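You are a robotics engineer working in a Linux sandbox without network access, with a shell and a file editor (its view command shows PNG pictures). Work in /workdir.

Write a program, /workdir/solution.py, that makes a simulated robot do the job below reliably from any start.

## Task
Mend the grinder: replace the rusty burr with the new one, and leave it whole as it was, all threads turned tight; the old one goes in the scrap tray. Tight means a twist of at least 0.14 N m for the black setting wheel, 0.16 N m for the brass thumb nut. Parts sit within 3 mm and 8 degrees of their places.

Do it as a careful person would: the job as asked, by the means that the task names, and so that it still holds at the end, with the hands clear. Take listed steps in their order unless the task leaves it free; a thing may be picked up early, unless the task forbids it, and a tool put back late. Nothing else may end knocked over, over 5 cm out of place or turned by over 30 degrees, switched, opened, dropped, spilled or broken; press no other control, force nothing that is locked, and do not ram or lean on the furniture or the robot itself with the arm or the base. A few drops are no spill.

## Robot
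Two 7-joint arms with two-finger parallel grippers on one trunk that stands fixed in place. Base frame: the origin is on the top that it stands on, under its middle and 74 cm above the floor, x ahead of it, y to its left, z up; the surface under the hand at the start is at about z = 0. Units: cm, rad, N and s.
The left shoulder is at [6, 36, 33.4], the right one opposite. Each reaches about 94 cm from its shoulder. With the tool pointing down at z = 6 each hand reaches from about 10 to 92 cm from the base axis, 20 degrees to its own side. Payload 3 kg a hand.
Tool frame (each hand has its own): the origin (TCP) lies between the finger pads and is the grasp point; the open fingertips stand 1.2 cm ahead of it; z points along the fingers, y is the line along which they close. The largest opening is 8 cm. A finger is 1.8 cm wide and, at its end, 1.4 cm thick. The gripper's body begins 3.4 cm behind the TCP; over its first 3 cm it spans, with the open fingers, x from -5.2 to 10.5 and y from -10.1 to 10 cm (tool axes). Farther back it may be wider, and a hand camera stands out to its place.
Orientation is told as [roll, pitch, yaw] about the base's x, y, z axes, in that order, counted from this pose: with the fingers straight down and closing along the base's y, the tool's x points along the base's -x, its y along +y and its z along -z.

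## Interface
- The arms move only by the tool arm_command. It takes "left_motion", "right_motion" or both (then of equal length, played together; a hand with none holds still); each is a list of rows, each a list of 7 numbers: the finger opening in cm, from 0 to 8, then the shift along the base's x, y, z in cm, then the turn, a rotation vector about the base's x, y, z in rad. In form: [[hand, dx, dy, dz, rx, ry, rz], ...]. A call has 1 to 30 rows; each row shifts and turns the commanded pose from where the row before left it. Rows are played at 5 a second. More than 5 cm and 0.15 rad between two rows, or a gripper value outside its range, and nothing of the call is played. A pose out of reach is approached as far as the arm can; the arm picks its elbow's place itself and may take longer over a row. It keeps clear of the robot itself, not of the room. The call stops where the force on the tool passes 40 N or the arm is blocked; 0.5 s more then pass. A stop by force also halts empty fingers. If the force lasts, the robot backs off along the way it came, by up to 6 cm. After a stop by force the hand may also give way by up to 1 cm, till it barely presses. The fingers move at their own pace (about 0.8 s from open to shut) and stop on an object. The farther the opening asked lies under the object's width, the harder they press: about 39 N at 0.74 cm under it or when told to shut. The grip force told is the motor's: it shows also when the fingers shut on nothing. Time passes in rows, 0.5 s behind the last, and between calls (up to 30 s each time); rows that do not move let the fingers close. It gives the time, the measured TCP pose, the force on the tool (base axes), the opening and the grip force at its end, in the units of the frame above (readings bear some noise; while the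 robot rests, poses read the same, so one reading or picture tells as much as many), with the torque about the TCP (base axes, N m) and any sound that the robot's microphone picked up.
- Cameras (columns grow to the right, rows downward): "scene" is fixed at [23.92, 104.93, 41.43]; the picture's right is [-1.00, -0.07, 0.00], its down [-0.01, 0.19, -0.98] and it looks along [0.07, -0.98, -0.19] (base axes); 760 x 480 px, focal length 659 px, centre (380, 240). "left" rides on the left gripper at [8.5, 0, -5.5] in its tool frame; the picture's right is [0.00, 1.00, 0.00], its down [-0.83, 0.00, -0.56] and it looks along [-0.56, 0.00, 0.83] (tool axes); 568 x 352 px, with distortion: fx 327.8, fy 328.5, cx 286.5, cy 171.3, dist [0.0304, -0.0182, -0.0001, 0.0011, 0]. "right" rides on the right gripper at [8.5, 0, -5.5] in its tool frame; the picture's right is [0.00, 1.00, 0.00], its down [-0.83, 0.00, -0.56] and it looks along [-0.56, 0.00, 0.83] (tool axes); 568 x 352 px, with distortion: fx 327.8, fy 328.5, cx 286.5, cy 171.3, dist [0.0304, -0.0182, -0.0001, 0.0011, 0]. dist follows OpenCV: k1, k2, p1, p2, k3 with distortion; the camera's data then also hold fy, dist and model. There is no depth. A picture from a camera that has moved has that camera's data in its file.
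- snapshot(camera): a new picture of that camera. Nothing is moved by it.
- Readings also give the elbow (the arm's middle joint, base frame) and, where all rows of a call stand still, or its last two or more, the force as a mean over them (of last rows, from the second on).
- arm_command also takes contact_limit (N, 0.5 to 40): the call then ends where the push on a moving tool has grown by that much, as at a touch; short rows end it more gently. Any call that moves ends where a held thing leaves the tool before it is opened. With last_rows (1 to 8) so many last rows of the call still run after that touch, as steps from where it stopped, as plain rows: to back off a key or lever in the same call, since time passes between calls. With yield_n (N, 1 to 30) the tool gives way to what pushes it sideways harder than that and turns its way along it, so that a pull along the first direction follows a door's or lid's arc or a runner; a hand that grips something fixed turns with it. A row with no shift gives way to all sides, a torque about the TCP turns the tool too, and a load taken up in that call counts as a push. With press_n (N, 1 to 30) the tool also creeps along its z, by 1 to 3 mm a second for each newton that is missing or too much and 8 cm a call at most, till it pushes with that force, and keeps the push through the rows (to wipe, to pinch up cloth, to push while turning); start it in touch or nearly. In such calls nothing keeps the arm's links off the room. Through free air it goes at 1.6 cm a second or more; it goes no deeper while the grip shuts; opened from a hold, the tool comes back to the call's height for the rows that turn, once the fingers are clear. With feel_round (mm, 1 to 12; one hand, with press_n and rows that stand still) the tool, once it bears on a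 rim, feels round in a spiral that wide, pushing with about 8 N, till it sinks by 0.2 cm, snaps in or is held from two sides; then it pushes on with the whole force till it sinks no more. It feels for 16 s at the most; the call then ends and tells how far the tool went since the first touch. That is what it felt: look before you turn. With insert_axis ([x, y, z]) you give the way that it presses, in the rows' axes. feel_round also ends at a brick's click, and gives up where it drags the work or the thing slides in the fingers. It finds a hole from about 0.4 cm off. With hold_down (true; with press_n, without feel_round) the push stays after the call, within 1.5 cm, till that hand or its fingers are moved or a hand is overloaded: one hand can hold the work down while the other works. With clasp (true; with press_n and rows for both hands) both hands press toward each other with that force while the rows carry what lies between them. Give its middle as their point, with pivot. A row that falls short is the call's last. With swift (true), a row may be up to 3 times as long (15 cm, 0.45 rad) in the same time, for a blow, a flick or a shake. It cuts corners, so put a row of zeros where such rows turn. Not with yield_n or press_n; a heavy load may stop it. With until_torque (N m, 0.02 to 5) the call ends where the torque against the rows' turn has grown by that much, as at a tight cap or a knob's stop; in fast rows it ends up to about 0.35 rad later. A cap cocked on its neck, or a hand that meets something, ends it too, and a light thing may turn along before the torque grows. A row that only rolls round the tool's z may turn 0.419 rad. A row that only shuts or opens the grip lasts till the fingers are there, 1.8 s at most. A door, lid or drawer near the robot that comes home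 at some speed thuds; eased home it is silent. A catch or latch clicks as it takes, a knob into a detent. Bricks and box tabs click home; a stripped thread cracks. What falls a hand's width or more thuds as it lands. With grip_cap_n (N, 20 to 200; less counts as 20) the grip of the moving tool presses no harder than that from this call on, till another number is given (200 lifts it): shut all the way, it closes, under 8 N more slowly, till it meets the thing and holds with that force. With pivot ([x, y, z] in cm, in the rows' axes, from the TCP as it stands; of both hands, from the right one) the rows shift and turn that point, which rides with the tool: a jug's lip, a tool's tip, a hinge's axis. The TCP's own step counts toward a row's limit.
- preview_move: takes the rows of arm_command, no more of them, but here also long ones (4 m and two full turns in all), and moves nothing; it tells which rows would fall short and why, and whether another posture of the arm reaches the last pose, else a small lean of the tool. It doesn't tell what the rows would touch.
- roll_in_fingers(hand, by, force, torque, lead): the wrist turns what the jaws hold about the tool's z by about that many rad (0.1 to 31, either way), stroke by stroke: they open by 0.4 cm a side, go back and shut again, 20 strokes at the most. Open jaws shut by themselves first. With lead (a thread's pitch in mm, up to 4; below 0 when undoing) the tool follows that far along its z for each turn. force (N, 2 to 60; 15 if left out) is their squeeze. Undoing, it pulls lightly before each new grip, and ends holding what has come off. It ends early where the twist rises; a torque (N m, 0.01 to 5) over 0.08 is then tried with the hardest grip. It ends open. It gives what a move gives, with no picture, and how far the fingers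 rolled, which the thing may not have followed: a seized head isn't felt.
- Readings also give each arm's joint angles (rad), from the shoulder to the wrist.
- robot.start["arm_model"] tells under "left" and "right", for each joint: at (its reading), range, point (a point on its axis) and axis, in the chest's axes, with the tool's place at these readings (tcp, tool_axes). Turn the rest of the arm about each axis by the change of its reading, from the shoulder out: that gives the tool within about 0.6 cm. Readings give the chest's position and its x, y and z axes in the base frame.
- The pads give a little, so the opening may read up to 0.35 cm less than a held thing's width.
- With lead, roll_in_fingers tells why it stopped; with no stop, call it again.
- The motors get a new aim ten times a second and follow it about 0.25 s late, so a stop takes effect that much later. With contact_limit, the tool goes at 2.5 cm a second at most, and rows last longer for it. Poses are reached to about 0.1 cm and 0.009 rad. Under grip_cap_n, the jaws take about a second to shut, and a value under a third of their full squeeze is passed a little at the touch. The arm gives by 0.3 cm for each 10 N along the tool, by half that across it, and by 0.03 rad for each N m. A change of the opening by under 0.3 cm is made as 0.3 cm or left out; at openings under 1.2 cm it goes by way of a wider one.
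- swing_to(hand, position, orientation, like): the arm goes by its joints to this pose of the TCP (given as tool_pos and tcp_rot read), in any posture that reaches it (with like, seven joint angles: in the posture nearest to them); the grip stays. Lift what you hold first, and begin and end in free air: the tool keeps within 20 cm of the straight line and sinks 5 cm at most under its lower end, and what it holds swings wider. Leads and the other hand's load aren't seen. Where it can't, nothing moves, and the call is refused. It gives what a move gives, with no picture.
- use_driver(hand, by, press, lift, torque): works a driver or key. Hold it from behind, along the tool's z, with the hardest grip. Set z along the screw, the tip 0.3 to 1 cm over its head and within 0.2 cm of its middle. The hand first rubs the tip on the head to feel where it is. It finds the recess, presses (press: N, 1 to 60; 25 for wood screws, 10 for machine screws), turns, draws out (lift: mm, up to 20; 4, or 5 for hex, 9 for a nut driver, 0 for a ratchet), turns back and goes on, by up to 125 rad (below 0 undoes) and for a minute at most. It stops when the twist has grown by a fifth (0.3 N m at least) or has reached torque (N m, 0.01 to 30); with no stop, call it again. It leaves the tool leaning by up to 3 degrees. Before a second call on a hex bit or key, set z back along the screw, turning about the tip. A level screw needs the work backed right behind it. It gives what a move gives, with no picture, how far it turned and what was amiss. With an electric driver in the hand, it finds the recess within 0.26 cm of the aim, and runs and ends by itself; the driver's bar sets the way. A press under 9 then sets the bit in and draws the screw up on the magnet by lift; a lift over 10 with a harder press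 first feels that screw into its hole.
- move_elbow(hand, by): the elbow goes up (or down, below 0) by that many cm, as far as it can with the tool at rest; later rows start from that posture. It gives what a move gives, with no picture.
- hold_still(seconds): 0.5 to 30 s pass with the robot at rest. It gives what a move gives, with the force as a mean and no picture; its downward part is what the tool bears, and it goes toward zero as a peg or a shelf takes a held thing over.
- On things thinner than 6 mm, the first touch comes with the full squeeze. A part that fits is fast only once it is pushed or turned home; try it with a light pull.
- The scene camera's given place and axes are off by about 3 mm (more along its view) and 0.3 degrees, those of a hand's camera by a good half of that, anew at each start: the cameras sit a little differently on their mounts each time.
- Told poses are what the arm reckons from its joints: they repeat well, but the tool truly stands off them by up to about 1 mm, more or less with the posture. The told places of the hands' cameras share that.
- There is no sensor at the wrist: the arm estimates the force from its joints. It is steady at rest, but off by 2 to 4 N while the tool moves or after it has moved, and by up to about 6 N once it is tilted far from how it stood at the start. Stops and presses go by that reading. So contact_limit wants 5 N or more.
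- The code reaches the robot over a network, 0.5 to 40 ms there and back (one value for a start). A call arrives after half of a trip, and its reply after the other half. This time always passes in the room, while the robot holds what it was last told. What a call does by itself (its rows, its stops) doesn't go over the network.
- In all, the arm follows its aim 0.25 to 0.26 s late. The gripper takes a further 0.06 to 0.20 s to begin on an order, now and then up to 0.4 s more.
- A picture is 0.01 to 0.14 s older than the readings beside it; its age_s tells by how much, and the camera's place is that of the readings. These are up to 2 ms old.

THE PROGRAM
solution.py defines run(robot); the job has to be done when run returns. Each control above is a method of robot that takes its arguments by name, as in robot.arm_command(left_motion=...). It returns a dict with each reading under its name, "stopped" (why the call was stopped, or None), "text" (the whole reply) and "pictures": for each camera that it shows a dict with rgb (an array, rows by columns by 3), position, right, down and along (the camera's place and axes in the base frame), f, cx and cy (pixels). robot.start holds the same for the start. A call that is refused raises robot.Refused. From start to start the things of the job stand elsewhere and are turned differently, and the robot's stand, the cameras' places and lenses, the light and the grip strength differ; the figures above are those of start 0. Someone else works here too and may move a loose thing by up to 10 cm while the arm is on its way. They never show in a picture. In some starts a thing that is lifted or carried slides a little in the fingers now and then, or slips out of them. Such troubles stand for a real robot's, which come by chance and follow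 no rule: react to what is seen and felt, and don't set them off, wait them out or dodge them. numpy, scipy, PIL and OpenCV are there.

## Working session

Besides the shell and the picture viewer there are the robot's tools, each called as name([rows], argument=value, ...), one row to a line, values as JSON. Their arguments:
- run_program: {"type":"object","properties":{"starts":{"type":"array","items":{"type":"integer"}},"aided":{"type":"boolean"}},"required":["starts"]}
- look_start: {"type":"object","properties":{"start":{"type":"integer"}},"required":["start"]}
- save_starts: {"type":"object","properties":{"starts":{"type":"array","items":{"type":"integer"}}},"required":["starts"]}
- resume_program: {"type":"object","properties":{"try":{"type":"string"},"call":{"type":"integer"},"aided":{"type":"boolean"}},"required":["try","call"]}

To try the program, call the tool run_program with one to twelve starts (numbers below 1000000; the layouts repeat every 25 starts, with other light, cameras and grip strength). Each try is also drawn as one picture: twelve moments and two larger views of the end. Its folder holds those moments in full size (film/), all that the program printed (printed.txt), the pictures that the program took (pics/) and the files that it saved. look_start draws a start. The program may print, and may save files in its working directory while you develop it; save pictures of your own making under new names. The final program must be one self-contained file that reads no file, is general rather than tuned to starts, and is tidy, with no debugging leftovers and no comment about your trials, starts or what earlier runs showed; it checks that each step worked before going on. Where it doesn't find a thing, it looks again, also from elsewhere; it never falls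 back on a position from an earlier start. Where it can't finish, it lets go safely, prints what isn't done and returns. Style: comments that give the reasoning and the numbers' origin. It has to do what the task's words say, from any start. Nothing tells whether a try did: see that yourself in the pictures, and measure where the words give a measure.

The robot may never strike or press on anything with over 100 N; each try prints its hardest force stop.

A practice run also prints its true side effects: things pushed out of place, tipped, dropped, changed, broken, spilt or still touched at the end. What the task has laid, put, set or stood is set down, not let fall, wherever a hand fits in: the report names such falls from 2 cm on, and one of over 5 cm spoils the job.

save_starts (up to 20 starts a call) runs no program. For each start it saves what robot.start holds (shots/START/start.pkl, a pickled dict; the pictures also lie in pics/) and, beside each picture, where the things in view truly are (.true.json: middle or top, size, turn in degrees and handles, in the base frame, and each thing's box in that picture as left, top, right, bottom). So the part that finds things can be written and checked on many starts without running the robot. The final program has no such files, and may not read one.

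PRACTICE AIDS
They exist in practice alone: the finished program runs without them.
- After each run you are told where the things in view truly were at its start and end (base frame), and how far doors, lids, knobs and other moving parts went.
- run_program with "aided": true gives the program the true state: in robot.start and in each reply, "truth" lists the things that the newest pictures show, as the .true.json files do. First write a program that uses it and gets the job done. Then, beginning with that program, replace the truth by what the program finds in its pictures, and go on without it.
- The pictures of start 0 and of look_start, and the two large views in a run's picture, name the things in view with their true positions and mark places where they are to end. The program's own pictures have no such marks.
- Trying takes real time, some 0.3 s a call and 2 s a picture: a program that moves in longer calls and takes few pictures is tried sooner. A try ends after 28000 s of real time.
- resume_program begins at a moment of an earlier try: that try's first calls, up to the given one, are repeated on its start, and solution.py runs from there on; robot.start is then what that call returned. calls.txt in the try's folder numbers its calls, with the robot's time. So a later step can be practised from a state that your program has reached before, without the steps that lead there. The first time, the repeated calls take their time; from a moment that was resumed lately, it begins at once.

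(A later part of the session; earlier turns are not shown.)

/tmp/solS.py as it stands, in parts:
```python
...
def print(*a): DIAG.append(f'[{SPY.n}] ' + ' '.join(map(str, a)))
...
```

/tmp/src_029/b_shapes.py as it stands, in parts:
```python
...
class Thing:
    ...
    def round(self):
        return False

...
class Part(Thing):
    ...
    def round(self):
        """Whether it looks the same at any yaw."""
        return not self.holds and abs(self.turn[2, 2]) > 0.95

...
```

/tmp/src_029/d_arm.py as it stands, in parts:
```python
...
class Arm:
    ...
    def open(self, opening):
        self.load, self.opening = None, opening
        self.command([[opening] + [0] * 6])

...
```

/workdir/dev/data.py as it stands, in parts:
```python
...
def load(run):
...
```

```bash
cd /workdir; sed -n 401,805p dev/src/e_job.py
```

```text
                return
            # A hole that is a millimetre off catches under the shaft's square: back off and try beside, in a spiral.
            arm.move(start.shifted(0.045 * np.sqrt(count) * heading(2.4 * count)).at_height(arm.tcp[2] - 0.3))
        raise Stuck(f'the {arm.load.name} sticks on the shaft')

    def set_down(self, arm, part, goal):
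        pose = self.travel_to_best(arm, goal(arm, part), lambda z: z + 5)
        if goal == self.tray_poses:
            place = self.tray.place
            self.see(arm, self.tray)
            if apart(place, self.tray.place) > 1.0:
                pose = self.travel_to_best(arm, goal(arm, part), lambda z: z + 5)
        arm.move(pose.shifted(1.5 * UP))
        # Go down by feel, as the part may have slid; a stop well above the floor is tried again.
        up = pose.turn[2]
        beyond = np.clip(part.depth(up) - hand_depth(up) + 0.4, 0.0, 0.5)
        for _ in range(2):
            arm.move(pose.shifted(-beyond * UP), 0.2, contact_limit=6)
            if arm.tcp[2] < pose.tcp[2] + 0.4:
                break
        if arm.tcp[2] > pose.tcp[2] + 1.3:
            arm.shift(4 * UP)
            raise Lost(f'something is in the way of the {part.name}')
        part.follow(arm)
        arm.release()
        arm.shift(6 * UP)
        part.come_to_rest(self.on_floor(part.place[None])[0])
        if part.tumbled:
            raise Lost(f'the {part.name} needs a fresh look', part)
        self.see(arm, part)

    def put_on_shaft(self, arm, part):
        self.travel_to_best(arm, self.shaft_poses(arm, part), lambda z: z + SHAFT_TOP + 1.3 - part.seat - part.entry)
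        for _ in range(3):
            self.line_up(arm, part)
            if self.push_home(arm, part):
                break
            self.draw_off(arm)
        else:
            raise Lost(f'the {part.name} does not go on the shaft', part)
        part.follow(arm)
        if part is self.wheel and part.place[2] < part.seat + part.entry / 2:
            part.turn_over()
            part.hold(arm)
            raise Lost('the setting wheel slides over its thread, so it is upside down')
        arm.release()
        part.mounted, part.rise = True, part.entry
        self.restack()
        if part.pitch:
            self.screw_down(arm, part)
        self.withdraw(arm)

    def line_up(self, arm, part):
        """Hold the load's hole 0.5 cm over the shaft, judging both in the same picture."""
        for gap in (0.9, 0.5):
            self.see_load(arm, part)
            goal = self.seated(arm, part, arm.pose.yaw, SHAFT_TOP + gap)
            if np.linalg.norm(goal.tcp - arm.tcp) > 2.0:
                raise Lost('the grinder has moved', self.grinder)
            arm.settle(Pose(goal.tcp, arm.pose.yaw + wrap(goal.yaw - arm.pose.yaw), goal.lean))

    def push_home(self, arm, part):
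        """Lower the load along the shaft by feel; True once it is at its height."""
        part.follow(arm)
        home = arm.tcp[2] - (part.place[2] - self.grinder.place[2] - part.seat - part.entry)
        tip = home + SHAFT_TOP - part.seat - part.entry
        for _ in range(4):
            # Short rows where it may touch, at the tip and at its seat: a stop comes 0.25 s late.
            heights = [arm.pose.tcp[2]]
            while heights[-1] > home - 0.35:
                heights.append(heights[-1] - (0.4 if home + 0.9 < heights[-1] < tip - 0.5 else 0.15))
            arm.play([arm.pose.at_height(z) for z in heights], contact_limit=6)
            if arm.tcp[2] < home + 0.3:
                return True
            arm.feel_down(3 if part.lean else 2, 6)
            if arm.tcp[2] < home + 0.15:
                return True
        return False

    # -- threads

    def turning_range(self, arm, part):
        """The yaws between which the open hand, now round the part, can really roll."""
        ends = []
        for end in self.stroke(arm, part):
            while abs(end - arm.pose.yaw) > 0.2 and not arm.can_play(arm.line(Pose(arm.pose.tcp, end), 3.0)):
                end -= 0.2 * np.sign(end - arm.pose.yaw)
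            ends.append(end)
        if ends[1] - ends[0] < 0.8:
            raise NoWay(f'there is no room to turn the {part.name}')
        return ends

    def unscrew(self, arm, part):
        """Turn a part off its thread, stroke by stroke, and end holding it."""
        first, last = self.turning_range(arm, part)
        thread = part.entry / part.pitch * TURN
        base, turned = arm.pose.tcp[2] - part.rise, thread * part.rise / part.entry
        height = lambda angle: base + part.entry * min(angle / thread, 1.0)
        while turned < 2.5 * thread:
            arm.open(part.width + 1.0)
            arm.roll(first)
            arm.grip(part)
            turned += last - first
            arm.roll(last, height(turned) - arm.pose.tcp[2])
            part.rise = height(turned) - base
            if turned > thread:
                # A 0.3 cm pull meets 7 N or more while the thread holds (the arm's give), else none.
                pull, z = arm.reading('ft_force')[2], arm.tcp[2]
                arm.shift(0.3 * UP)
                if pull - arm.reading('ft_force')[2] < 4.5 and arm.tcp[2] > z + 0.15:
                    part.place = np.append(part.place[:2], arm.tcp[2] - part.grip)
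                    return
                arm.shift(-0.3 * UP)
        raise Stuck(f'the {part.name} does not come off its thread')

    def twist(self, arm, part, angle, squeeze, drop=0.0):
        """Turn a part on by an angle and give the twist at the end.

        The arm's estimate of the twist is off by up to 0.2 N m, but by the same amount as long as
        it rests; so the reading after the fingers have let go is taken from the one before.
        """
        arm.grip(part, squeeze)
        arm.roll(arm.pose.yaw - angle, -drop)
        loaded = arm.reading('moment')[2]
        arm.open(part.width + 1.0)
        return loaded - arm.reading('moment')[2]

    def screw_down(self, arm, part):
        self.see(arm, self.grinder)
        home = self.grinder.place + (part.seat + part.grip) * UP
        arm.settle(Pose(home + part.rise * UP, arm.pose.yaw))
        last, first = self.turning_range(arm, part)
        thread = part.entry / part.pitch * TURN
        turned, squeeze, twists = thread * (1 - part.rise / part.entry), part.squeeze, []
        while True:
            # Long strokes till a turn and a half before the seat, then short ones to feel it.
            seated = len(twists) > 0
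            angle = 0.25 if seated else max(min(thread - 1.5 * TURN - turned, first - last), min(1.2, first - last))
            if arm.pose.yaw - angle < last - 0.01:
                arm.roll(first)
            turned += angle
            drop = arm.pose.tcp[2] - home[2] - part.entry * max(0.9 - turned / thread, 0.0)
            twist = self.twist(arm, part, angle, squeeze, drop)
            if seated or twist > 0.11:
                twists.append(twist)
            if len(twists) == 4 and max(twists[1:]) < 0.1:
                twists = []  # a false alarm: it runs freely again
            if sum(value > 1.5 * part.tight for value in twists) >= 2 or len(twists) > 14:
                break
            if len(twists) > 6:
                squeeze = 60.0
            if turned > 2 * thread and not twists:
                raise Lost(f'the {part.name} does not take its thread')
        part.rise = 0.0
        self.restack()
        if max(twists) < 1.2 * part.tight:
            raise Stuck(f'the fingers slip on the {part.name} before it is tight')
        print(f'The {part.name} is tight, at {max(twists):.2f} N m.')

    # -- looking

    def see(self, arm, thing, view=None):
        """Look at a thing from where the hand is, and set its place right."""
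        view, place, turn = view or arm.look(), thing.place, thing.turn
        others = self.things(thing)
        if arm.load:
            arm.load.follow(arm)
            others.append(arm.load)
        slack = slack_of(1.0, 0.0 if thing.round else 0.15)
        starts = [(place + shift, turn) for shift in grid((0, 0), 1.0, 0.5)]  # small rims are only met from close by
        if fit(thing, [view], slack, others) < SEEN and fit_best(thing, [view], starts, slack / 2, others) < SEEN:
            thing.place, thing.turn = place, turn
            raise Lost(f'the {thing.name} is not where it was', thing)
        self.restack()

    def see_load(self, arm, part):
        """Set right where the part sits in the fingers, and where the grinder stands under it."""
        view = arm.look()
        part.follow(arm)
        place, (x, y, _) = part.place, arm.turn.T
        slack = np.array([[*0.5 * x, 0, 0, 0], [*0.05 * y, 0, 0, 0], 0.08 * np.append(np.cross(y, place - arm.tcp), y)])
        # One picture cannot tell a slide along the fingers from one across them: a part that has slid is gripped anew.
        if fit(part, [view], slack) < SEEN or np.linalg.norm(part.place - place) > 0.25:
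            raise Lost(f'the {part.name} has slid in the fingers')
        part.follow(arm)
        fit(part, [view], slack[:2])
        part.hold(arm)
        self.see(arm, self.grinder, view)

    def look_at(self, arm, point, distance, lean, swing=0.0):
        """A list of one picture with the point in its middle, or of none if the hand cannot get there."""
        room = self.room(arm, arm.opening)
        # The camera's place and line of sight in the tool's axes, from the task.
        target = np.array([8.5, 0, -5.5]) + distance * np.array([-0.56, 0, 0.83])
        rated = []
        for yaw, less in itertools.product(YAWS, (0.0, 0.3, -0.3)):
            pose = arm.make_pose(point - Pose(UP, yaw, lean - less).turn @ target, yaw, lean - less)
            rated.append((room.merit(pose) - 5 * abs(less) - 0.7 * abs(abs(pose.yaw - arm.pose.yaw) - swing), pose))
        return next(([arm.look()] for pose in self.ranked(arm, rated)[:4] if self.travel(arm, pose)), [])

    def overviews(self, arm, near):
        """Pictures from above, one by one: of a place, and then of the table round it."""
        ring = near + circle(20, 0, count=8)
        for station in (near, near, *ring[self.table.gap(ring) > 2]):
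            yield from self.look_at(arm, station, 38, STRAIGHT_DOWN, 1.2 * (station is near))

    def search(self, thing):
        """Find a thing that has been moved or has fallen, with one hand's camera and then the other's."""
        if thing in self.parts and thing.mounted:
            thing = self.grinder
        near = thing.place * [1, 1, 0]
        if thing in self.parts and apart(near, self.grinder.place) < 2.5 and self.is_on_shaft(thing):
            return
        for arm in (self.working, self.other(self.working)):
            self.use(arm)
            if (self.search_part if thing in self.parts else self.search_stand)(arm, thing, near):
                return
        raise Stuck(f'the {thing.name} is nowhere to be seen')

    def is_on_shaft(self, part):
        """Whether a part that slipped over the shaft has slid down it; the hand is still above."""
        view = self.working.look()
        part.stand(self.grinder.place + (part.seat + part.entry) * UP, part.yaw)
        edges = fit(part, [view], slack_of(0.15, 0.0 if part.round else 0.3, 0.3), [self.grinder])
        part.mounted, part.rise = edges > SEEN + 0.1 and colour_share(part, [view]) > 0.3, part.entry
        self.restack()
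        return part.mounted

    def search_stand(self, arm, thing, near):
        """Find the grinder, the tray or the board; each looks alike from four sides."""
        yaw = thing.yaw
        views = []
        for view in self.overviews(arm, near):
            views.append(view)
            if find(thing, views, grid(near, 14, 1.5), level_turns(TURN / 4), self.things(thing)) > FOUND:
                thing.stand(thing.place, yaw + wrap(thing.yaw - yaw, TURN / 4))
                self.restack()
                return True
            thing.stand(near, yaw)
        return False

    def lumps(self, part, views, spots):
        """How much the pictures suggest that a part lies on each of the spots."""
        known = [other for other in self.parts if other.mounted or other in self.things(part)]
        middles, found, seen = spots + 0.43 * part.width * UP, 0.0, 0.1
        for view in views:
            scores, shown = lump_scores(view, middles, part, known)
            shown *= ~view.hidden(middles, [self.grinder]) & ~self.table.hides(view.camera()[0], middles)
            found, seen = found + shown * scores, seen + shown
        return found / seen

    def search_part(self, arm, part, near):
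        """Find a loose part: go over each lump on the table that is no known thing, and see if it is that."""
        spots = grid(near, 36, 0.5)
        beside = np.abs((spots - self.grinder.place) @ self.grinder.turn)[:, :2].max(1)
        possible = (self.table.gap(spots) > 0.5) & (np.abs(beside - 6) > 0.8)  # not in a wall, nor on the grinder's edge
        for post, radius in [(np.zeros(3), 5)] + [(other.shoulder, 9) for other in self.arms]:
            possible &= np.hypot(*(spots - post).T[:2]) > radius
        spots, views = self.on_floor(spots[possible]), []
        for view in self.overviews(arm, near):
            views.append(view)
            scores = self.lumps(part, views, spots)
            for spot in [spots[index] for index in peaks(scores, spots, 2, part.width) if scores[index] > LUMP]:
                close = sum((self.look_at(arm, spot + UP, 18, lean) for lean in (STRAIGHT_DOWN, 0.0)), [])
                about = np.linalg.norm(spots - spot, axis=1) < 0.7 * part.width
                again, trial = self.lumps(part, close + views[-1:], spots[about]), replace(part)
                if close and again.max() > LUMP and recognise(trial, close, spots[about][np.argmax(again)],
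                                                              self.things(part, self.tray, self.board)) > KNOWN:
                    if part is self.wheel and trial.turn[:, 2] @ part.turn[:, 2] < 0:
                        trial.turn_over()  # its faces look alike, so they are taken to point as they last did
                    part.place, part.turn = trial.place, trial.turn
                    return True
                spots = spots[~about]
        return False

    def survey(self):
        """Photograph the table with both hands from high up, and from further stations till all is found."""
        for arm in self.arms:
            arm.opening = 8.0
            arm.move(arm.pose.at_height(HIGH))
        stations = [(30, 24, HIGH, 0.15, 0.17), (26, 15, 40, 0.0, STRAIGHT_DOWN),  # x, y, z, yaw and lean of the left hand
                    (38, 30, HIGH, 0.6, 0.4), (40, 16, HIGH, -0.3, 0.3), (30, 18, 40, 0.4, 0.4)]
        views = []
        for count, (x, y, z, yaw, lean) in enumerate(stations):
            for arm in sorted(self.arms, key=lambda arm: -arm.outward * arm.tcp[1]):  # the one with the freer way first
                arm.play(arm.arc(arm.pose, Pose(np.array([x, arm.outward * y, z], float), arm.outward * yaw, lean)))
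            views += [arm.look() for arm in self.arms]
            if count and self.read_survey(views):
                break
        else:
            raise Stuck('the grinder, the tray and the board of spares do not all show')
        # Turning the hand needs the arm half stretched, so the one farther from the grinder works on it.
        self.mechanic = min(self.arms, key=lambda arm: abs(apart(arm.shoulder, self.grinder.place) - 56))
        self.rest(self.other(self.mechanic))
        self.working = self.mechanic
        self.calibrate(self.mechanic)

    def read_survey(self, views):
        """Place the things by the pictures; True if the three large ones show well."""
        self.table = Table(views)
        stands = self.grinder, self.tray, self.board
        self.grinder.shape = BODY.carrying(HOPPER, self.hopper.seat).carrying(NUT, self.nut.seat)
        merits = [find(thing, views, self.table.places(2), level_turns(TURN / 4), stands[:count])
                  for count, thing in enumerate(stands)]
        self.restack()
        self.find_crank_side(views)
        on_board = [(place, np.eye(3)) for place in grid(self.board.place, 4.2, 0.7, 0.6)]
        self.missing = [self.new] * int(fit_best(self.new, views, on_board, slack_of(0.6), [self.grinder]) < SEEN)
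        self.table.wall_in(self.things(), [(0, 0)] + [arm.shoulder for arm in self.arms])
        return min(merits) > FOUND

    def find_crank_side(self, views):
        """The body looks alike from four sides; its yaw is to be that of the side with the crank."""
        poses = [(self.grinder.place, turn @ self.grinder.turn) for turn in level_turns(TURN, TURN / 4)]
        fit_best(self.grinder, views, poses, slack_of(0.2, 0.03))
        self.restack()

    def calibrate(self, arm):
        """Look at the grinder from all round: the views agree only with the camera's true mount."""
        first, last = self.stroke(arm, self.nut)
        views = []
        for z, share in ((27, 0.75), (27, 0.25), (21, 1.0), (21, 0.5), (21, 0.0)):
            if self.travel(arm, Pose(self.grinder.place + z * UP, first + share * (last - first))):
                views.append(arm.look())
        qualities = [fit(self.grinder, views, slack_of(size, size / 5), learn_mount=True) for size in (1.0, 0.3)]
        if qualities[-1] < SEEN:
            raise Stuck('the grinder does not show where it was found')
        self.restack()

    def inspect(self, arm):
        """Look the stack over from two sides, and give the angle by which the crank is out of line."""
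        arm.open(8.0)
        views = sum((self.look_at(arm, self.wheel.place, 24, 0.0, swing) for swing in (0.0, 1.5)), [])
        if fit(self.grinder, views, slack_of(0.3, 0.05)) < SEEN:
            raise Stuck('the grinder does not look whole')
        stack = [part for part in self.parts if part.mounted]
        self.grinder.shape = BODY  # its yaw is to come from the body alone
        fit(self.grinder, views, slack_of(0.05, 0.04), stack)
        self.restack()
        for part in (self.hopper, self.nut, self.crank):  # the burr and the wheel lie hidden under these
            quality = fit(part, views, slack_of(0.02, 0.0 if part.round else 0.2, 0.4), stack)
            if quality < SEEN or abs(part.place[2] - part.seat) > 0.3:  # the task allows 3 mm
                raise Stuck(f'the {part.name} does not sit in its place')
        askew = wrap(self.crank.yaw - self.grinder.yaw)
        self.restack()
        return askew

    def straighten_crank(self, arm, askew):
        """Ease the nut, so that the crank lies loose but still level; turn it back by its knob; tighten again."""
        # It is taken a degree too far, as tightening takes that back.
        knob, goal = (self.crank.world(turn_about(UP, angle) @ self.crank.handles[0]) for angle in (askew, 0.02))
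        room = self.room(arm, self.nut.opening, self.grinder)
        at_knob = self.ranked(arm, [(room.merit(pose), pose) for pose in (arm.make_pose(knob, yaw) for yaw in YAWS)])
        if not at_knob:
            raise NoWay('there is no room at the knob')
        self.reach_for(arm, self.nut, self.ranked(arm, self.rate_grasps(arm, self.nut, False))[:4])
        self.twist(arm, self.nut, -0.8, self.nut.squeeze)  # the twist builds up over the last 0.5 to 0.8 rad
        try:
            self.withdraw(arm)
            pose = self.travel_to_best(arm, at_knob, lambda z: z + 4)
            arm.settle(pose)
            arm.grip(self.crank, 20.0)
            arm.settle(Pose(goal, pose.yaw - askew))
        finally:
            self.withdraw(arm)
            self.reach_for(arm, self.nut, self.ranked(arm, self.rate_grasps(arm, self.nut, False)))
            self.screw_down(arm, self.nut)
            self.withdraw(arm)

    def check(self):
        """The crank's square hole has 6 degrees of play, and the nut may drag it through that as it comes down."""
        arm = self.mechanic
        self.use(arm)
        askew = self.inspect(arm)
        for _ in range(3):
            if abs(askew) * self.crank.handles[0][0] < 0.3:  # even the knob is within the task's 3 mm
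                return
            self.straighten_crank(arm, askew)
            askew = self.inspect(arm)
        raise Stuck(f'the crank stays {abs(np.degrees(askew)):.0f} degrees out of line')

    def let_go(self):
        """Leave things safe: stand down whatever is held, if need be right below, and lift the hands clear."""
        def lower(arm):
            if arm.load:
                arm.move(arm.pose.at_height(1.5), 0.4, contact_limit=6)

        for arm, action in itertools.product(self.arms, (self.stand_down, lower, self.withdraw)):
            try:
                action(arm)
            except (Lost, Stuck, self.robot.Refused) as trouble:
                print(f'While letting go: {trouble}.')


def run(robot):
    job = Job(robot)
    steps = list(job.steps())
    for done, (_, step) in enumerate(steps):
        try:
            step()
        except (Lost, Stuck, robot.Refused) as trouble:
            job.let_go()
            print(f'Stopped: {trouble}.  Not done: ' + '; '.join(name for name, _ in steps[done:]) + '.')
            return
    print('The grinder is mended.')
```

```bash
cd /workdir; cat dev/aid.py | head -120; cat dev/tail.py; cat dev/vt.py dev/data.py | head -120
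```

```text
# ======================= practice only: a log of the calls =======================
import pickle, time, traceback
NAMES = {'grinder': 'grinder body', 'scrap tray': 'scrap tray', 'board': 'spares board', 'thumb nut': 'brass thumb nut', 'crank': 'crank',
         'setting wheel': 'black setting wheel', 'hopper': 'brass hopper', 'rusty burr': 'rusty burr', 'new burr': 'new burr'}
TRUTH = {}
LOG = []
DIAG = []
shout = print
def print(*a): DIAG.append(f'[{SPY.n}] ' + ' '.join(map(str, a)))
class Spy:
    def __init__(s, robot):
        s.r = robot; s.start = robot.start; s.Refused = robot.Refused; s.n = 0; s.job = None; s.tag = ''; s.t = 0
        s.note(robot.start)
    def note(s, r):
        for t in r.get('truth', []):
            TRUTH[t['name']] = dict(t, n=s.n)
    def __getattr__(s, name):
        f = getattr(s.r, name)
        def call(**kw):
            r = f(**kw); s.n += 1; s.note(r); s.t = r.get('time_s', s.t)
            e = dict(n=s.n, call=name, tag=s.tag, why=[f.name for f in traceback.extract_stack()[-7:-1]], kw=kw, reply={k: v for k, v in r.items() if k not in ('pictures', 'text')})
            if 'pictures' in r:
                e['cam'] = {c: {k: v for k, v in p.items() if k != 'rgb'} for c, p in r['pictures'].items()}
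            j = s.job
            if j:
                e['arms'] = {a.side: dict(aim=a.aim, tcp=a.tcp, turn=a.turn, width=a.reading('width'), load=a.load and a.load.name, in_hand=a.load and a.load.in_hand, mount=a.mount.copy(), yaw=a.pose.yaw, lean=a.pose.lean) for a in j.arms}
                e['belief'] = {t.name: (t.place, t.turn, getattr(t, 'mounted', None)) for t in (j.grinder, j.tray, j.board, *j.parts)}
            LOG.append(e)
            if name == 'preview_move':
                for k in r:
                    if 'fall short' in k: DIAG.append(f'   preview {s.n} {s.tag} {r[k][r[k].find('('):][:70]}')
            if name == 'arm_command':
                for k in r:
                    if 'out of reach' in k or 'sound' in k or 'heard' in k or 'leant' in k: DIAG.append(f'   call {s.n} {s.tag} {k} {str(r[k])[:120]}')
                if r['stopped'] and 'as much as was asked' not in r['stopped']: DIAG.append(f"   stop {s.n} {s.tag} {r['stopped'][:90]}")
            return r
        return call


_fit = fit
def fit(thing, views, slack, *a, **k):
    p = thing.place; q = _fit(thing, views, slack, *a, **k)
    who = traceback.extract_stack()[-2].name
    if who not in ('find', 'recognise', 'fit_best'):
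        FITS.append((SPY.n, who, thing.name, q, p, thing.place, thing.turn))
        if q < 0.45: DIAG.append(f'   low {SPY.n} {who} {thing.name} {q:.2f}')
    return q
_recognise = recognise
def recognise(part, views, spot, others):
    q = _recognise(part, views, spot, others); t = TRUTH.get(NAMES[part.name], {})
    DIAG.append(f'   recognise {SPY.n} {part.name} q {q:.2f} views {len(views)} at {np.round(part.world(part.shape.extremes.mean(0)), 1)} tilt {np.degrees(part.tilt):.0f} yaw {np.degrees(part.yaw):.0f}; true {t.get("centre")} {t.get("tilt")} {t.get("yaw")}')
    return q
FITS = []
JOB = Job
def run(robot):
    global SPY
    SPY = spy = Spy(robot); job = JOB(spy); spy.job = job
    t0 = time.process_time()
    try:
        for name, step in job.steps():
            spy.tag = name
            step()
            print(name, 'ok t=%.0f call %d' % (spy.t, spy.n), job.working.side[0])
        end = 'DONE cpu %.0f' % (time.process_time() - t0)
    except (Lost, Stuck, robot.Refused) as trouble:
        end = f'STOPPED {spy.tag}: {trouble}'
        job.let_go()
    except Exception:
        end = 'CRASH ' + traceback.format_exc()[-300:]; print(traceback.format_exc())
    print(end); shout(end)
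    pickle.dump(LOG, open('log.pkl', 'wb')); pickle.dump(FITS, open('fits.pkl', 'wb'))
    open('diag.txt', 'w').write('\n'.join(DIAG) + '\n')
"""python3 dev/tail.py run first last [part]: the calls of a run"""
import pickle,numpy as np,sys
np.set_printoptions(precision=2,suppress=True,linewidth=250)
L=pickle.load(open(f'/workdir/runs/{sys.argv[1]}/log.pkl','rb')); a,b=map(int,sys.argv[2:4]); key=sys.argv[4] if len(sys.argv)>4 else 'zzz'
for e in L:
    if a<=e['n']<=b and e['call']!='preview_move':
        kw=e['kw']; side=kw.get('hand') or kw.get('camera') or ('left' if 'left_motion' in kw else 'right'); r=e['reply']; A=e['arms'][side]
        t=[t for t in r.get('truth',[]) if key in t['name']]
        s=f"{e['n']} {side[0]} {'/'.join(w[:9] for w in e['why'][-4:-1])} "
        if side+'_tool_pos' in r and e['call']!='snapshot': s+=f"{np.array(r[side+'_tool_pos'])} y{A['yaw']:.2f} l{A['lean']:.2f} w{r[side+'_width']} F{np.array(r[side+'_ft_force'])} "+(f"q{np.array(r[side+'_joint angles'])} e{np.round(r[side+'_elbow'])} " if len(sys.argv)>5 else '')
        if t: s+=f"T{t[0]['centre']} {t[0]['yaw']} {t[0]['tilt']} "
        print(s+(r.get('stopped') or '')[15:50])
"""Helpers for trying the vision on stored pictures."""
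import sys, importlib.util, subprocess, glob, numpy as np, cv2
sys.path.insert(0, '/workdir/dev')
from data import load
src = ''.join(open(f).read() for f in sorted(glob.glob('/workdir/dev/src/[a-z]*_*.py'), key=lambda f: f.split('/')[-1].split('_')[0]))
open('/tmp/sol_vt.py', 'w').write(src)
spec = importlib.util.spec_from_file_location('sol', '/tmp/sol_vt.py'); S = importlib.util.module_from_spec(spec); sys.modules['sol'] = S; spec.loader.exec_module(S)
np.set_printoptions(precision=2, suppress=True, linewidth=220)
NAMES = {'grinder': 'grinder body', 'scrap tray': 'scrap tray', 'board': 'spares board', 'thumb nut': 'brass thumb nut', 'crank': 'crank',
         'setting wheel': 'black setting wheel', 'hopper': 'brass hopper', 'rusty burr': 'rusty burr', 'new burr': 'new burr'}
class FakeArm:
    def __init__(s, side): s.side = side; s.mount = np.zeros(6); s.cast = None
    def reading(s, k): return s.width
def views(D, arms=None):
    arms = arms or {h: FakeArm(h) for h in ('left', 'right')}; out = []
    for d in D:
        a = arms[d['side']]; a.tcp, a.turn, a.width = d['arm']['tcp'], d['arm']['turn'], d['arm']['width']
        v = S.View(d['pic'], a); v.d = d; out.append(v)
    return out
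def things(truth):
    T = {t.name: t for t in (S.Thing('grinder', S.BODY), S.Thing('scrap tray', S.TRAY), S.Thing('board', S.BOARD), *S.make_parts())}
    for k in list(T):
        t = truth.get(NAMES[k])
        if t is None: del T[k]; continue
        c = np.array(t['centre'], float); yaw = np.radians(t['yaw'])
        if k == 'crank': c -= 3.585 * S.heading(yaw)
        c[2] = t['foot_top_z'][0]; T[k].stand(c, yaw); T[k].true_tilt = t['tilt']
    return T
PAL = dict(wood=(150, 100, 50), brass=(255, 220, 0), rust=(255, 0, 0), blue=(0, 0, 255), grey=(170, 170, 170), dark=(60, 60, 60), glare=(255, 255, 255))
def classes(v):
    im = np.zeros(v.rgb.shape, np.uint8); im[:] = (0, 120, 0)
    for k, c in PAL.items(): im[v.colours[k] > .5] = c
    return im
def overlay(v, th, others=(), z=1, crop=None, img=None):
    im = cv2.resize((v.rgb if img is None else img).astype(np.uint8), None, fx=z, fy=z, interpolation=cv2.INTER_CUBIC)
    P, N = v.outline(th, others); px = v.project(P); e = v.edge_strength(px, N)
    for p, s in zip((px + .5) * z - .5, e):
        cv2.circle(im, tuple(np.round(p * 16).astype(int)), 16 if z > 1.5 else 10, (0, 255, 0) if s > .4 else (255, 0, 255), -1, cv2.LINE_AA, 4)
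    if crop is not None:
        c = (v.project(th.world(th.shape.cloud.mean(0))) * z).astype(int)
        im = cv2.copyMakeBorder(im, crop, crop, crop, crop, cv2.BORDER_CONSTANT); c = np.clip(c, 0, np.array(im.shape[1::-1]) - 2 * crop)
        im = im[c[1]:c[1] + 2 * crop, c[0]:c[0] + 2 * crop]
    return im
def sheet(ims, cols, out='/workdir/v/m1.png', scale=1):
    h, w = max(i.shape[0] for i in ims), max(i.shape[1] for i in ims); M = np.zeros((h * -(-len(ims) // cols), w * cols, 3), np.uint8)
    for k, i in enumerate(ims): M[k // cols * h:k // cols * h + i.shape[0], k % cols * w:k % cols * w + i.shape[1]] = i
    if scale != 1: M = cv2.resize(M, None, fx=scale, fy=scale, interpolation=cv2.INTER_AREA)
    cv2.imwrite(out, M[..., ::-1])
def stacked(T, names=None):
    g = T['grinder']; sh = S.BODY
    for k, p in T.items():
        if isinstance(p, S.Part) and S.apart(p.place, g.place) < .4 and abs(p.place[2] - p.seat) < .25: sh = sh.carrying(p.shape, p.seat)
    g.shape = sh; return g
import pickle
def calibrated(run):
    D=load(run); V=views(D); M=pickle.load(open('/workdir/v/mounts.pkl','rb'))
    for v in V: v.mount[:]=M.get((run,v.d['side']),0)
    return D,V
"""Loads the pictures of a run with their camera data, truth and the arm's state."""
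import pickle, glob, os, numpy as np, cv2
def load(run):
    L = pickle.load(open(f'{run}/log.pkl', 'rb')); out = []; truth = {}
    files = sorted(f for f in glob.glob(f'{run}/pics/*.png') if not os.path.basename(f).startswith('000_'))
    files.sort(key=lambda f: int(os.path.basename(f).split('_')[0]))
    snaps = [e for e in L if e['call'] == 'snapshot']
    for e, f in zip(snaps, files):
        side = e['kw']['camera']; assert side in f, (f, side)
        pic = dict(e['cam'][side], rgb=cv2.imread(f)[..., ::-1].copy())
        now = {t['name']: t for t in e['reply'].get('truth', [])}
        truth = {**truth, **now}
        out.append(dict(file=f, side=side, pic=pic, now=now, truth=truth, arm=e['arms'][side], tag=e['tag'], belief=e['belief'], n=e['n'], why=e.get('why')))
    return out
```

```bash
cd /workdir; python3 dev/tail.py 029_start85 214 305 "new burr" q | cut -c1-200 | head -110
```

```text
215 r swing/travel/play [ 37.45 -19.45  47.97] y0.70 l0.55 w4.36 F[-3.2 -1.1 -2.2] q[ 0.5  -0.27  0.04  1.95 -0.08  2.   -0.18] e[  5. -36.  66.] T[41.5, 36.8, 1.9] 155.0 0 
216 r swing/travel/play [ 35.04 -28.62  47.93] y0.25 l0.00 w4.36 F[-0.6  0.1 -0.3] q[ 0.37 -0.82 -0.08  2.4  -0.05  1.55  0.07] e[-10. -43.  61.] T[41.5, 36.8, 1.9] 155.0 0 
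218 r swing/travel/play [ -2.55 -64.76  47.95] y-1.86 l0.00 w4.36 F[-0.9  0.5 -1. ] q[-0.74 -1.13 -0.6   2.35 -0.56  1.8   0.69] e[-16. -22.  53.] T[41.5, 36.8, 1.9] 155.0 0 
219 r rest/swing/travel [ -2.43 -64.83  48.03] y-1.86 l0.00 w4.36 F[ 0.4 -0.4 -1.3] q[-1.59 -0.83 -0.17  2.4  -0.13  1.56  0.15] e[  5. -18.  61.] T[41.5, 36.8, 1.9] 155.0 0 
220 r bring/use/rest [-10.86 -93.61  47.97] y-1.86 l0.00 w4.36 F[-2.3  0.1  0.3] q[-1.74  0.13 -0.12  1.52  0.02  1.49 -0.01] e[  3. -48.  64.] T[41.5, 36.8, 1.9] 155.0 0 
222 l swing/travel/play [-36.89  77.97  48.09] y2.37 l0.00 w8.01 F[0.8 2.1 0.8] q[-2.21  0.13 -0.17  1.52  0.02  1.49 -0.01] e[-2. 45. 64.] T[41.5, 36.8, 1.9] 155.0 0 
223 l swing/travel/play [-15.32  56.86  48.03] y2.37 l0.00 w8.01 F[-1.   1.1  0.4] q[-2.22 -0.83 -0.09  2.4  -0.07  1.56  0.09] e[16. 21. 61.] T[41.5, 36.8, 1.9] 155.0 0 
225 l swing/travel/play [35.1  28.56 48.  ] y-0.25 l0.00 w8.01 F[0.  4.4 1.4] q[-0.85 -1.12  0.6   2.35  0.54  1.79 -0.68] e[-7. 14. 53.] T[41.5, 36.8, 1.9] 155.0 0 
226 l use/swing/travel [35.1  28.58 48.03] y-0.25 l0.00 w8.01 F[1.2 0.7 1. ] q[ 0.   -0.83  0.16  2.4   0.12  1.56 -0.14] e[-12.  35.  61.] T[41.5, 36.8, 1.9] 155.0 0 
227 l take/reach_for/open [35.1  28.58 48.02] y-0.25 l0.00 w4.99 F[1.4 0.6 1. ] q[ 0.   -0.83  0.16  2.4   0.12  1.56 -0.14] e[-12.  35.  61.] T[41.5, 36.8, 1.9] 155.0 0 
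229 l travel_to/travel/play [41.42 36.52 48.03] y1.83 l0.77 w4.99 F[ 0.3 -0.1 -0.8] q[-0.52 -0.67  0.07  2.42  0.79  1.58  1.3 ] e[-5. 29. 63.] T[41.5, 36.8, 1.9] 155.0 0 
230 l travel_to/travel/play [41.46 36.48  8.49] y1.83 l0.77 w4.99 F[1.8 1.2 0.6] q[-0.42  0.13  0.16  2.73  1.29  0.78  0.4 ] e[18. 40. 64.] T[41.5, 36.8, 1.9] 155.0 0 
232 l take/reach_for/see T[41.5, 36.8, 1.9] 155.0 0 
233 l reach_for/move/play [41.79 36.73  8.5 ] y1.83 l0.77 w4.99 F[ 0.6 -0.5  0.3] q[-0.42  0.14  0.16  2.72  1.28  0.79  0.41] e[18. 40. 64.] T[41.5, 36.8, 1.9] 155.0 0 
234 l reach_for/move/play [41.79 36.74  2.53] y1.83 l0.77 w4.99 F[-0.4  1.9  1.4] q[-0.47  0.36  0.21  2.63  1.39  0.7   0.23] e[24. 43. 60.] T[41.5, 36.8, 1.9] 155.0 0 
235 l take/reach_for/see T[41.5, 36.8, 1.9] 155.0 0 
236 l settle/move/play [41.79 36.73  2.53] y1.83 l0.77 w4.99 F[-0.3  1.9  1.5] q[-0.47  0.36  0.21  2.63  1.39  0.7   0.23] e[24. 43. 60.] T[41.5, 36.8, 1.9] 155.0 0 
237 l bring/take/grip [41.79 36.73  2.53] y1.83 l0.77 w3.32 F[0.2 2.2 1.3] q[-0.47  0.36  0.21  2.63  1.39  0.7   0.23] e[24. 43. 60.] T[41.8, 36.8, 1.9] 156.0 0 
238 l shift/move/play [41.76 36.73  5.48] y1.83 l0.77 w3.32 F[ 2.5  2.3 -3.2] q[-0.46  0.25  0.21  2.68  1.33  0.74  0.32] e[21. 41. 62.] T[41.7, 36.8, 4.9] 156.0 0 
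240 l travel_to/travel/play [41.88 36.66 19.82] y1.83 l0.77 w3.32 F[ 1.3  1.1 -2.5] q[-0.47 -0.26  0.17  2.79  1.05  0.99  0.75] e[ 7. 35. 66.] T[41.9, 36.8, 19.2] 156.0 0 
241 l travel_to/travel/play [22.53 20.   19.85] y-0.00 l0.76 w3.32 F[3.4 0.8 1.2] q[-0.03 -0.36  0.54  2.78  0.47  1.44  0.17] e[ 2. 32. 65.] T[22.7, 20.0, 19.2] 51.0 0 
243 l put_on_sh/line_up/see_load T[22.7, 20.0, 19.2] 51.0 0 
245 l travel_to/travel/play [38.   32.77 19.88] y0.57 l0.00 w3.32 F[ 0.2  2.4 -1.2] q[-0.34 -0.53  0.52  2.93  0.39  0.72  0.39] e[-2. 29. 64.] T[38.4, 33.1, 19.5] 92.0 44 
246 l travel_to/travel/play [42.09 49.89 19.89] y1.31 l0.76 w3.32 F[ 1.   0.9 -0.5] q[-0.73  0.07  0.14  2.37  0.48  1.35  0.46] e[15. 42. 64.] T[42.1, 50.0, 19.3] 125.0 0 
247 l travel_to/travel/play [42.1  49.9   6.99] y1.31 l0.76 w3.32 F[-0.3 -0.5 -0.6] q[-0.74  0.38  0.17  2.36  0.49  1.06  0.35] e[21. 48. 60.] T[42.1, 50.0, 6.3] 125.0 0 
249 l set_down/move/play [42.03 49.92  3.51] y1.31 l0.76 w3.32 F[ 2.3 -1.2 -1. ] q[-0.73  0.48  0.17  2.33  0.5   1.    0.33] e[23. 50. 58.] T[42.1, 50.0, 2.9] 125.0 0 
250 l set_down/move/play [42.06 49.99  1.93] y1.31 l0.76 w3.32 F[0.7 0.  2. ] q[-0.73  0.52  0.16  2.32  0.5   0.97  0.31] e[24. 50. 57.] T[42.1, 50.1, 1.3] 125.0 0 11 (left hand): the force on the to
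251 l set_down/release/open [42.06 49.99  1.92] y1.31 l0.77 w4.31 F[ 0.8 -0.2  1.6] q[-0.73  0.52  0.16  2.32  0.5   0.97  0.31] e[24. 50. 57.] T[42.1, 50.1, 1.3] 125.0 0 
252 l shift/move/play [42.02 49.92  7.95] y1.31 l0.77 w4.31 F[ 2.2  0.3 -0.9] q[-0.73  0.36  0.16  2.37  0.49  1.08  0.36] e[21. 48. 60.] T[42.1, 50.1, 1.3] 125.0 0 
253 l stand_dow/set_down/see T[42.1, 50.1, 1.3] 125.0 0 
254 l take/reach_for/open [42.03 49.94  7.93] y1.31 l0.77 w5.02 F[ 2.3  0.4 -0.9] q[-0.73  0.36  0.16  2.37  0.49  1.08  0.36] e[21. 47. 60.] T[42.1, 50.1, 1.3] 125.0 0 
256 l travel_to/travel/play [42.27 49.95  7.91] y1.30 l0.77 w5.02 F[1.2 0.9 0.3] q[-0.73  0.36  0.16  2.36  0.49  1.09  0.36] e[21. 47. 60.] T[42.1, 50.1, 1.3] 125.0 0 
257 l travel_to/travel/play [42.27 49.96  7.91] y1.30 l0.77 w5.02 F[1.2 0.9 0.2] q[-0.73  0.36  0.16  2.36  0.49  1.09  0.36] e[21. 47. 60.] T[42.1, 50.1, 1.3] 125.0 0 
259 l take/reach_for/see T[42.1, 50.1, 1.3] 125.0 0 
260 l reach_for/move/play [42.27 49.96  7.91] y1.30 l0.77 w5.02 F[1.2 0.9 0.2] q[-0.73  0.36  0.16  2.36  0.49  1.09  0.36] e[21. 47. 60.] T[42.1, 50.1, 1.3] 125.0 0 
261 l reach_for/move/play [42.32 49.95  1.9 ] y1.30 l0.77 w5.02 F[ 0.7 -0.3  1. ] q[-0.72  0.53  0.15  2.31  0.51  0.97  0.31] e[24. 50. 57.] T[42.1, 50.1, 1.3] 125.0 0 
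262 l take/reach_for/see T[42.1, 50.1, 1.3] 125.0 0 
263 l settle/move/play [42.31 49.94  1.92] y1.30 l0.77 w5.02 F[ 0.7 -0.3  0.9] q[-0.72  0.53  0.15  2.31  0.51  0.97  0.31] e[24. 50. 57.] T[42.1, 50.1, 1.3] 125.0 0 
264 l bring/take/grip [42.3  49.94  1.92] y1.30 l0.77 w3.32 F[ 0.5 -0.2  1.4] q[-0.72  0.53  0.15  2.31  0.51  0.97  0.31] e[24. 50. 57.] T[42.3, 50.1, 1.3] 126.0 0 
265 l shift/move/play [42.31 49.92  4.92] y1.30 l0.77 w3.32 F[ 0.3  0.7 -3.4] q[-0.71  0.44  0.15  2.34  0.5   1.03  0.34] e[23. 49. 58.] T[42.3, 50.0, 4.3] 126.0 0 
267 l travel_to/travel/play [42.3  49.91 19.86] y1.30 l0.77 w3.32 F[ 1.1  1.7 -0.8] q[-0.72  0.08  0.13  2.36  0.48  1.35  0.46] e[15. 42. 64.] T[42.3, 50.0, 19.3] 126.0 0 
268 l travel_to/travel/play [37.83 32.78 19.79] y0.74 l0.00 w3.32 F[-2.1  2.4 -0.4] q[-0.36 -0.54  0.55  2.93  0.41  0.72  0.55] e[-2. 28. 64.] T[38.2, 33.1, 19.4] 102.0 44 
269 l travel_to/travel/play [22.38 20.02 19.82] y-0.00 l0.77 w3.32 F[ 0.6 -0.9 -0.4] q[ 0.01 -0.35  0.51  2.79  0.46  1.43  0.18] e[ 2. 32. 66.] T[22.5, 20.0, 19.2] 51.0 0 
271 l put_on_sh/line_up/see_load T[22.5, 20.0, 19.2] 51.0 0 
273 l travel_to/travel/play [37.82 32.83 19.87] y0.57 l0.00 w3.32 F[-0.2  1.3  0.8] q[-0.31 -0.53  0.49  2.93  0.37  0.72  0.41] e[-2. 29. 64.] T[38.3, 33.1, 19.5] 93.0 44 
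274 l travel_to/travel/play [42.05 49.94 19.83] y1.31 l0.77 w3.32 F[ 0.3  0.4 -1. ] q[-0.7   0.07  0.11  2.37  0.48  1.35  0.45] e[15. 42. 64.] T[42.1, 50.1, 19.2] 126.0 0 
275 l travel_to/travel/play [41.96 49.96  6.95] y1.31 l0.77 w3.32 F[ 0.5  1.2 -1.2] q[-0.72  0.38  0.15  2.36  0.5   1.06  0.35] e[21. 48. 60.] T[42.0, 50.1, 6.3] 126.0 0 
277 l set_down/move/play [42.05 50.01  3.46] y1.31 l0.77 w3.32 F[ 1.5  1.7 -2.3] q[-0.71  0.48  0.14  2.33  0.51  1.    0.32] e[23. 49. 58.] T[42.1, 50.1, 2.9] 126.0 0 
278 l set_down/move/play [42.03 50.    1.89] y1.31 l0.77 w3.32 F[0.5 1.9 1.9] q[-0.71  0.52  0.14  2.32  0.51  0.97  0.3 ] e[24. 50. 57.] T[42.1, 50.1, 1.3] 126.0 0 11 (left hand): the force on the to
279 l set_down/release/open [42.03 50.01  1.89] y1.31 l0.76 w4.31 F[0.7 1.8 1.4] q[-0.71  0.52  0.14  2.32  0.51  0.97  0.3 ] e[24. 50. 57.] T[42.1, 50.1, 1.3] 126.0 0 
280 l shift/move/play [41.99 49.98  7.89] y1.31 l0.76 w4.31 F[ 2.5  1.5 -1.5] q[-0.71  0.36  0.14  2.37  0.5   1.08  0.35] e[21. 47. 60.] T[42.1, 50.1, 1.3] 126.0 0 
281 l stand_dow/set_down/see T[42.1, 50.1, 1.3] 126.0 0 
282 l take/reach_for/open [42.   50.    7.87] y1.31 l0.76 w5.02 F[ 2.4  1.4 -1.5] q[-0.71  0.36  0.14  2.37  0.5   1.08  0.35] e[21. 47. 60.] T[42.1, 50.1, 1.3] 126.0 0 
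284 l travel_to/travel/play [42.   50.    7.87] y1.31 l0.76 w5.02 F[ 2.5  1.4 -1.4] q[-0.71  0.36  0.14  2.37  0.5   1.08  0.35] e[21. 47. 60.] T[42.1, 50.1, 1.3] 126.0 0 
285 l travel_to/travel/play [42.2  49.97  7.92] y1.31 l0.77 w5.02 F[ 1.8  0.6 -2.3] q[-0.7   0.36  0.14  2.35  0.5   1.09  0.36] e[21. 47. 60.] T[42.1, 50.1, 1.3] 126.0 0 
287 l take/reach_for/see T[42.1, 50.1, 1.3] 126.0 0 
288 l reach_for/move/play [42.2  49.97  7.93] y1.31 l0.77 w5.02 F[ 1.7  0.5 -2.3] q[-0.7   0.36  0.14  2.35  0.5   1.09  0.36] e[21. 47. 60.] T[42.1, 50.1, 1.3] 126.0 0 
289 l reach_for/move/play [42.27 49.91  1.88] y1.31 l0.77 w5.02 F[-0.2  1.4  1.4] q[-0.69  0.53  0.13  2.31  0.52  0.98  0.31] e[24. 50. 57.] T[42.1, 50.1, 1.3] 126.0 0 
290 l take/reach_for/see T[42.1, 50.1, 1.3] 126.0 0 
291 l settle/move/play [42.22 50.02  1.92] y1.31 l0.77 w5.02 F[0.1 0.7 1.5] q[-0.69  0.53  0.13  2.31  0.52  0.98  0.31] e[24. 50. 57.] T[42.1, 50.1, 1.3] 126.0 0 
292 l shift/move/play [42.26 49.89  1.91] y1.31 l0.77 w5.02 F[0.9 1.3 1.1] q[-0.69  0.53  0.13  2.31  0.52  0.98  0.31] e[24. 50. 57.] T[42.1, 50.1, 1.3] 126.0 0 
293 l shift/move/play [42.26 49.9   1.91] y1.31 l0.77 w5.02 F[1.  1.3 1. ] q[-0.69  0.53  0.13  2.31  0.52  0.98  0.31] e[24. 50. 57.] T[42.1, 50.1, 1.3] 126.0 0 
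294 l bring/take/grip [42.31 49.93  1.91] y1.31 l0.77 w3.3 F[0.6 0.3 0.9] q[-0.69  0.53  0.13  2.31  0.52  0.98  0.31] e[24. 50. 57.] T[42.3, 50.0, 1.3] 127.0 0 
295 l shift/move/play [42.31 49.94  4.84] y1.31 l0.77 w3.3 F[ 0.1  0.9 -2.8] q[-0.69  0.45  0.13  2.33  0.51  1.04  0.33] e[23. 49. 58.] T[42.3, 50.0, 4.2] 127.0 0 
297 l travel_to/travel/play [42.32 50.   19.81] y1.31 l0.77 w3.3 F[ 2.2  1.2 -1.2] q[-0.69  0.09  0.1   2.35  0.48  1.36  0.46] e[15. 42. 64.] T[42.4, 50.1, 19.2] 127.0 0 
298 l travel_to/travel/play [37.86 32.77 19.73] y0.74 l0.00 w3.3 F[0.6 0.9 0.3] q[-0.34 -0.53  0.53  2.93  0.39  0.72  0.56] e[-2. 29. 64.] T[38.2, 33.1, 19.3] 103.0 44 
299 l travel_to/travel/play [22.35 20.07 19.77] y0.00 l0.77 w3.3 F[2.6 0.7 0.7] q[ 0.03 -0.34  0.48  2.79  0.46  1.43  0.18] e[ 2. 32. 66.] T[22.4, 20.0, 19.1] 52.0 0 
301 l put_on_sh/line_up/see_load T[22.4, 20.0, 19.1] 52.0 0 
302 l draw_off/move/play [22.39 20.07 19.77] y0.00 l0.77 w3.3 F[2.7 0.8 0.6] q[ 0.03 -0.34  0.48  2.79  0.46  1.43  0.18] e[ 2. 32. 66.] T[22.5, 20.1, 19.1] 52.0 0 
304 l travel_to/travel/play [37.83 32.86 19.81] y0.57 l0.00 w3.3 F[-0.1  1.1 -1. ] q[-0.29 -0.53  0.47  2.94  0.36  0.71  0.42] e[-2. 30. 64.] T[38.2, 33.1, 19.4] 94.0 44 
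305 l travel_to/travel/play [42.01 49.88 19.82] y1.31 l0.77 w3.3 F[ 0.9  0.3 -2.2] q[-0.67  0.07  0.08  2.37  0.48  1.35  0.46] e[15. 42. 64.] T[42.0, 50.0, 19.2] 127.0 0 
```

```bash
cd /workdir; cat > dev/t_load.py <<'EOF'
import sys; sys.path.insert(0,'/workdir/dev')
from vt import *
import pickle
run=sys.argv[1]
F=pickle.load(open(f'runs/{run}/fits.pkl','rb'))
for n,who,name,q,p,pl,tn in F:
    if who=='see_load' and (len(sys.argv)<3 or sys.argv[2] in name): print(n,who,name,round(q,2),np.round(pl-p,2),round(np.degrees(np.arccos(tn[2,2])),1))
EOF
python3 dev/t_load.py 029_start85 burr | head -40; python3 dev/t_load.py 029_start64 burr | head -30
```

```text
243 see_load new burr 0.17 [-0.14  0.02  0.12] 0.1
271 see_load new burr 0.68 [ 0.13 -0.24 -0.09] 1.4
301 see_load new burr 0.19 [ 0.38  0.08 -0.44] 2.3
330 see_load new burr 0.66 [ 0.1  -0.26 -0.09] 0.2
360 see_load new burr 0.69 [ 0.11 -0.27 -0.07] 1.4
390 see_load new burr 0.57 [ 0.08 -0.23 -0.08] 0.4
420 see_load new burr 0.69 [ 0.18 -0.24 -0.16] 0.3
451 see_load new burr 0.69 [ 0.13 -0.24 -0.09] 1.1
482 see_load new burr 0.69 [ 0.08 -0.25 -0.04] 1.3
513 see_load new burr 0.69 [ 0.12 -0.23 -0.07] 1.4
542 see_load new burr 0.68 [-0.01 -0.23  0.06] 1.4
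542 see_load new burr 0.67 [-0.07 -0.23  0.07] 0.2
546 see_load new burr 0.66 [-0.01 -0.01  0.03] 0.7
546 see_load new burr 0.66 [-0.04 -0.01  0.04] 0.2
263 see_load new burr 0.66 [0.11 0.01 0.13] 7.5
263 see_load new burr 0.55 [-0.24  0.01  0.23] 0.4
267 see_load new burr 0.69 [ 0.35  0.   -0.16] 7.8
297 see_load new burr 0.62 [ 0.05  0.02 -0.02] 0.6
297 see_load new burr 0.62 [ 0.02  0.02 -0.01] 0.3
301 see_load new burr 0.6 [ 0.01 -0.    0.03] 1.0
301 see_load new burr 0.59 [-0.03  0.01  0.03] 0.1
314 see_load new burr 0.64 [0.07 0.   0.02] 2.2
314 see_load new burr 0.59 [-0.02  0.03  0.03] 0.4
318 see_load new burr 0.62 [ 0.12 -0.05 -0.04] 2.7
318 see_load new burr 0.58 [ 0.02 -0.02 -0.02] 0.2
332 see_load new burr 0.69 [ 0.1  -0.03 -0.01] 2.5
332 see_load new burr 0.6 [-0.02 -0.    0.01] 0.4
335 see_load new burr 0.64 [ 0.08 -0.04 -0.  ] 2.8
335 see_load new burr 0.59 [-0.03 -0.01  0.02] 0.3
389 see_load new burr 0.8 [ 0.07  0.01 -0.07] 0.4
389 see_load new burr 0.8 [ 0.08  0.01 -0.07] 0.3
391 see_load new burr 0.81 [-0.04  0.    0.03] 0.2
391 see_load new burr 0.81 [-0.03  0.    0.03] 0.2
```

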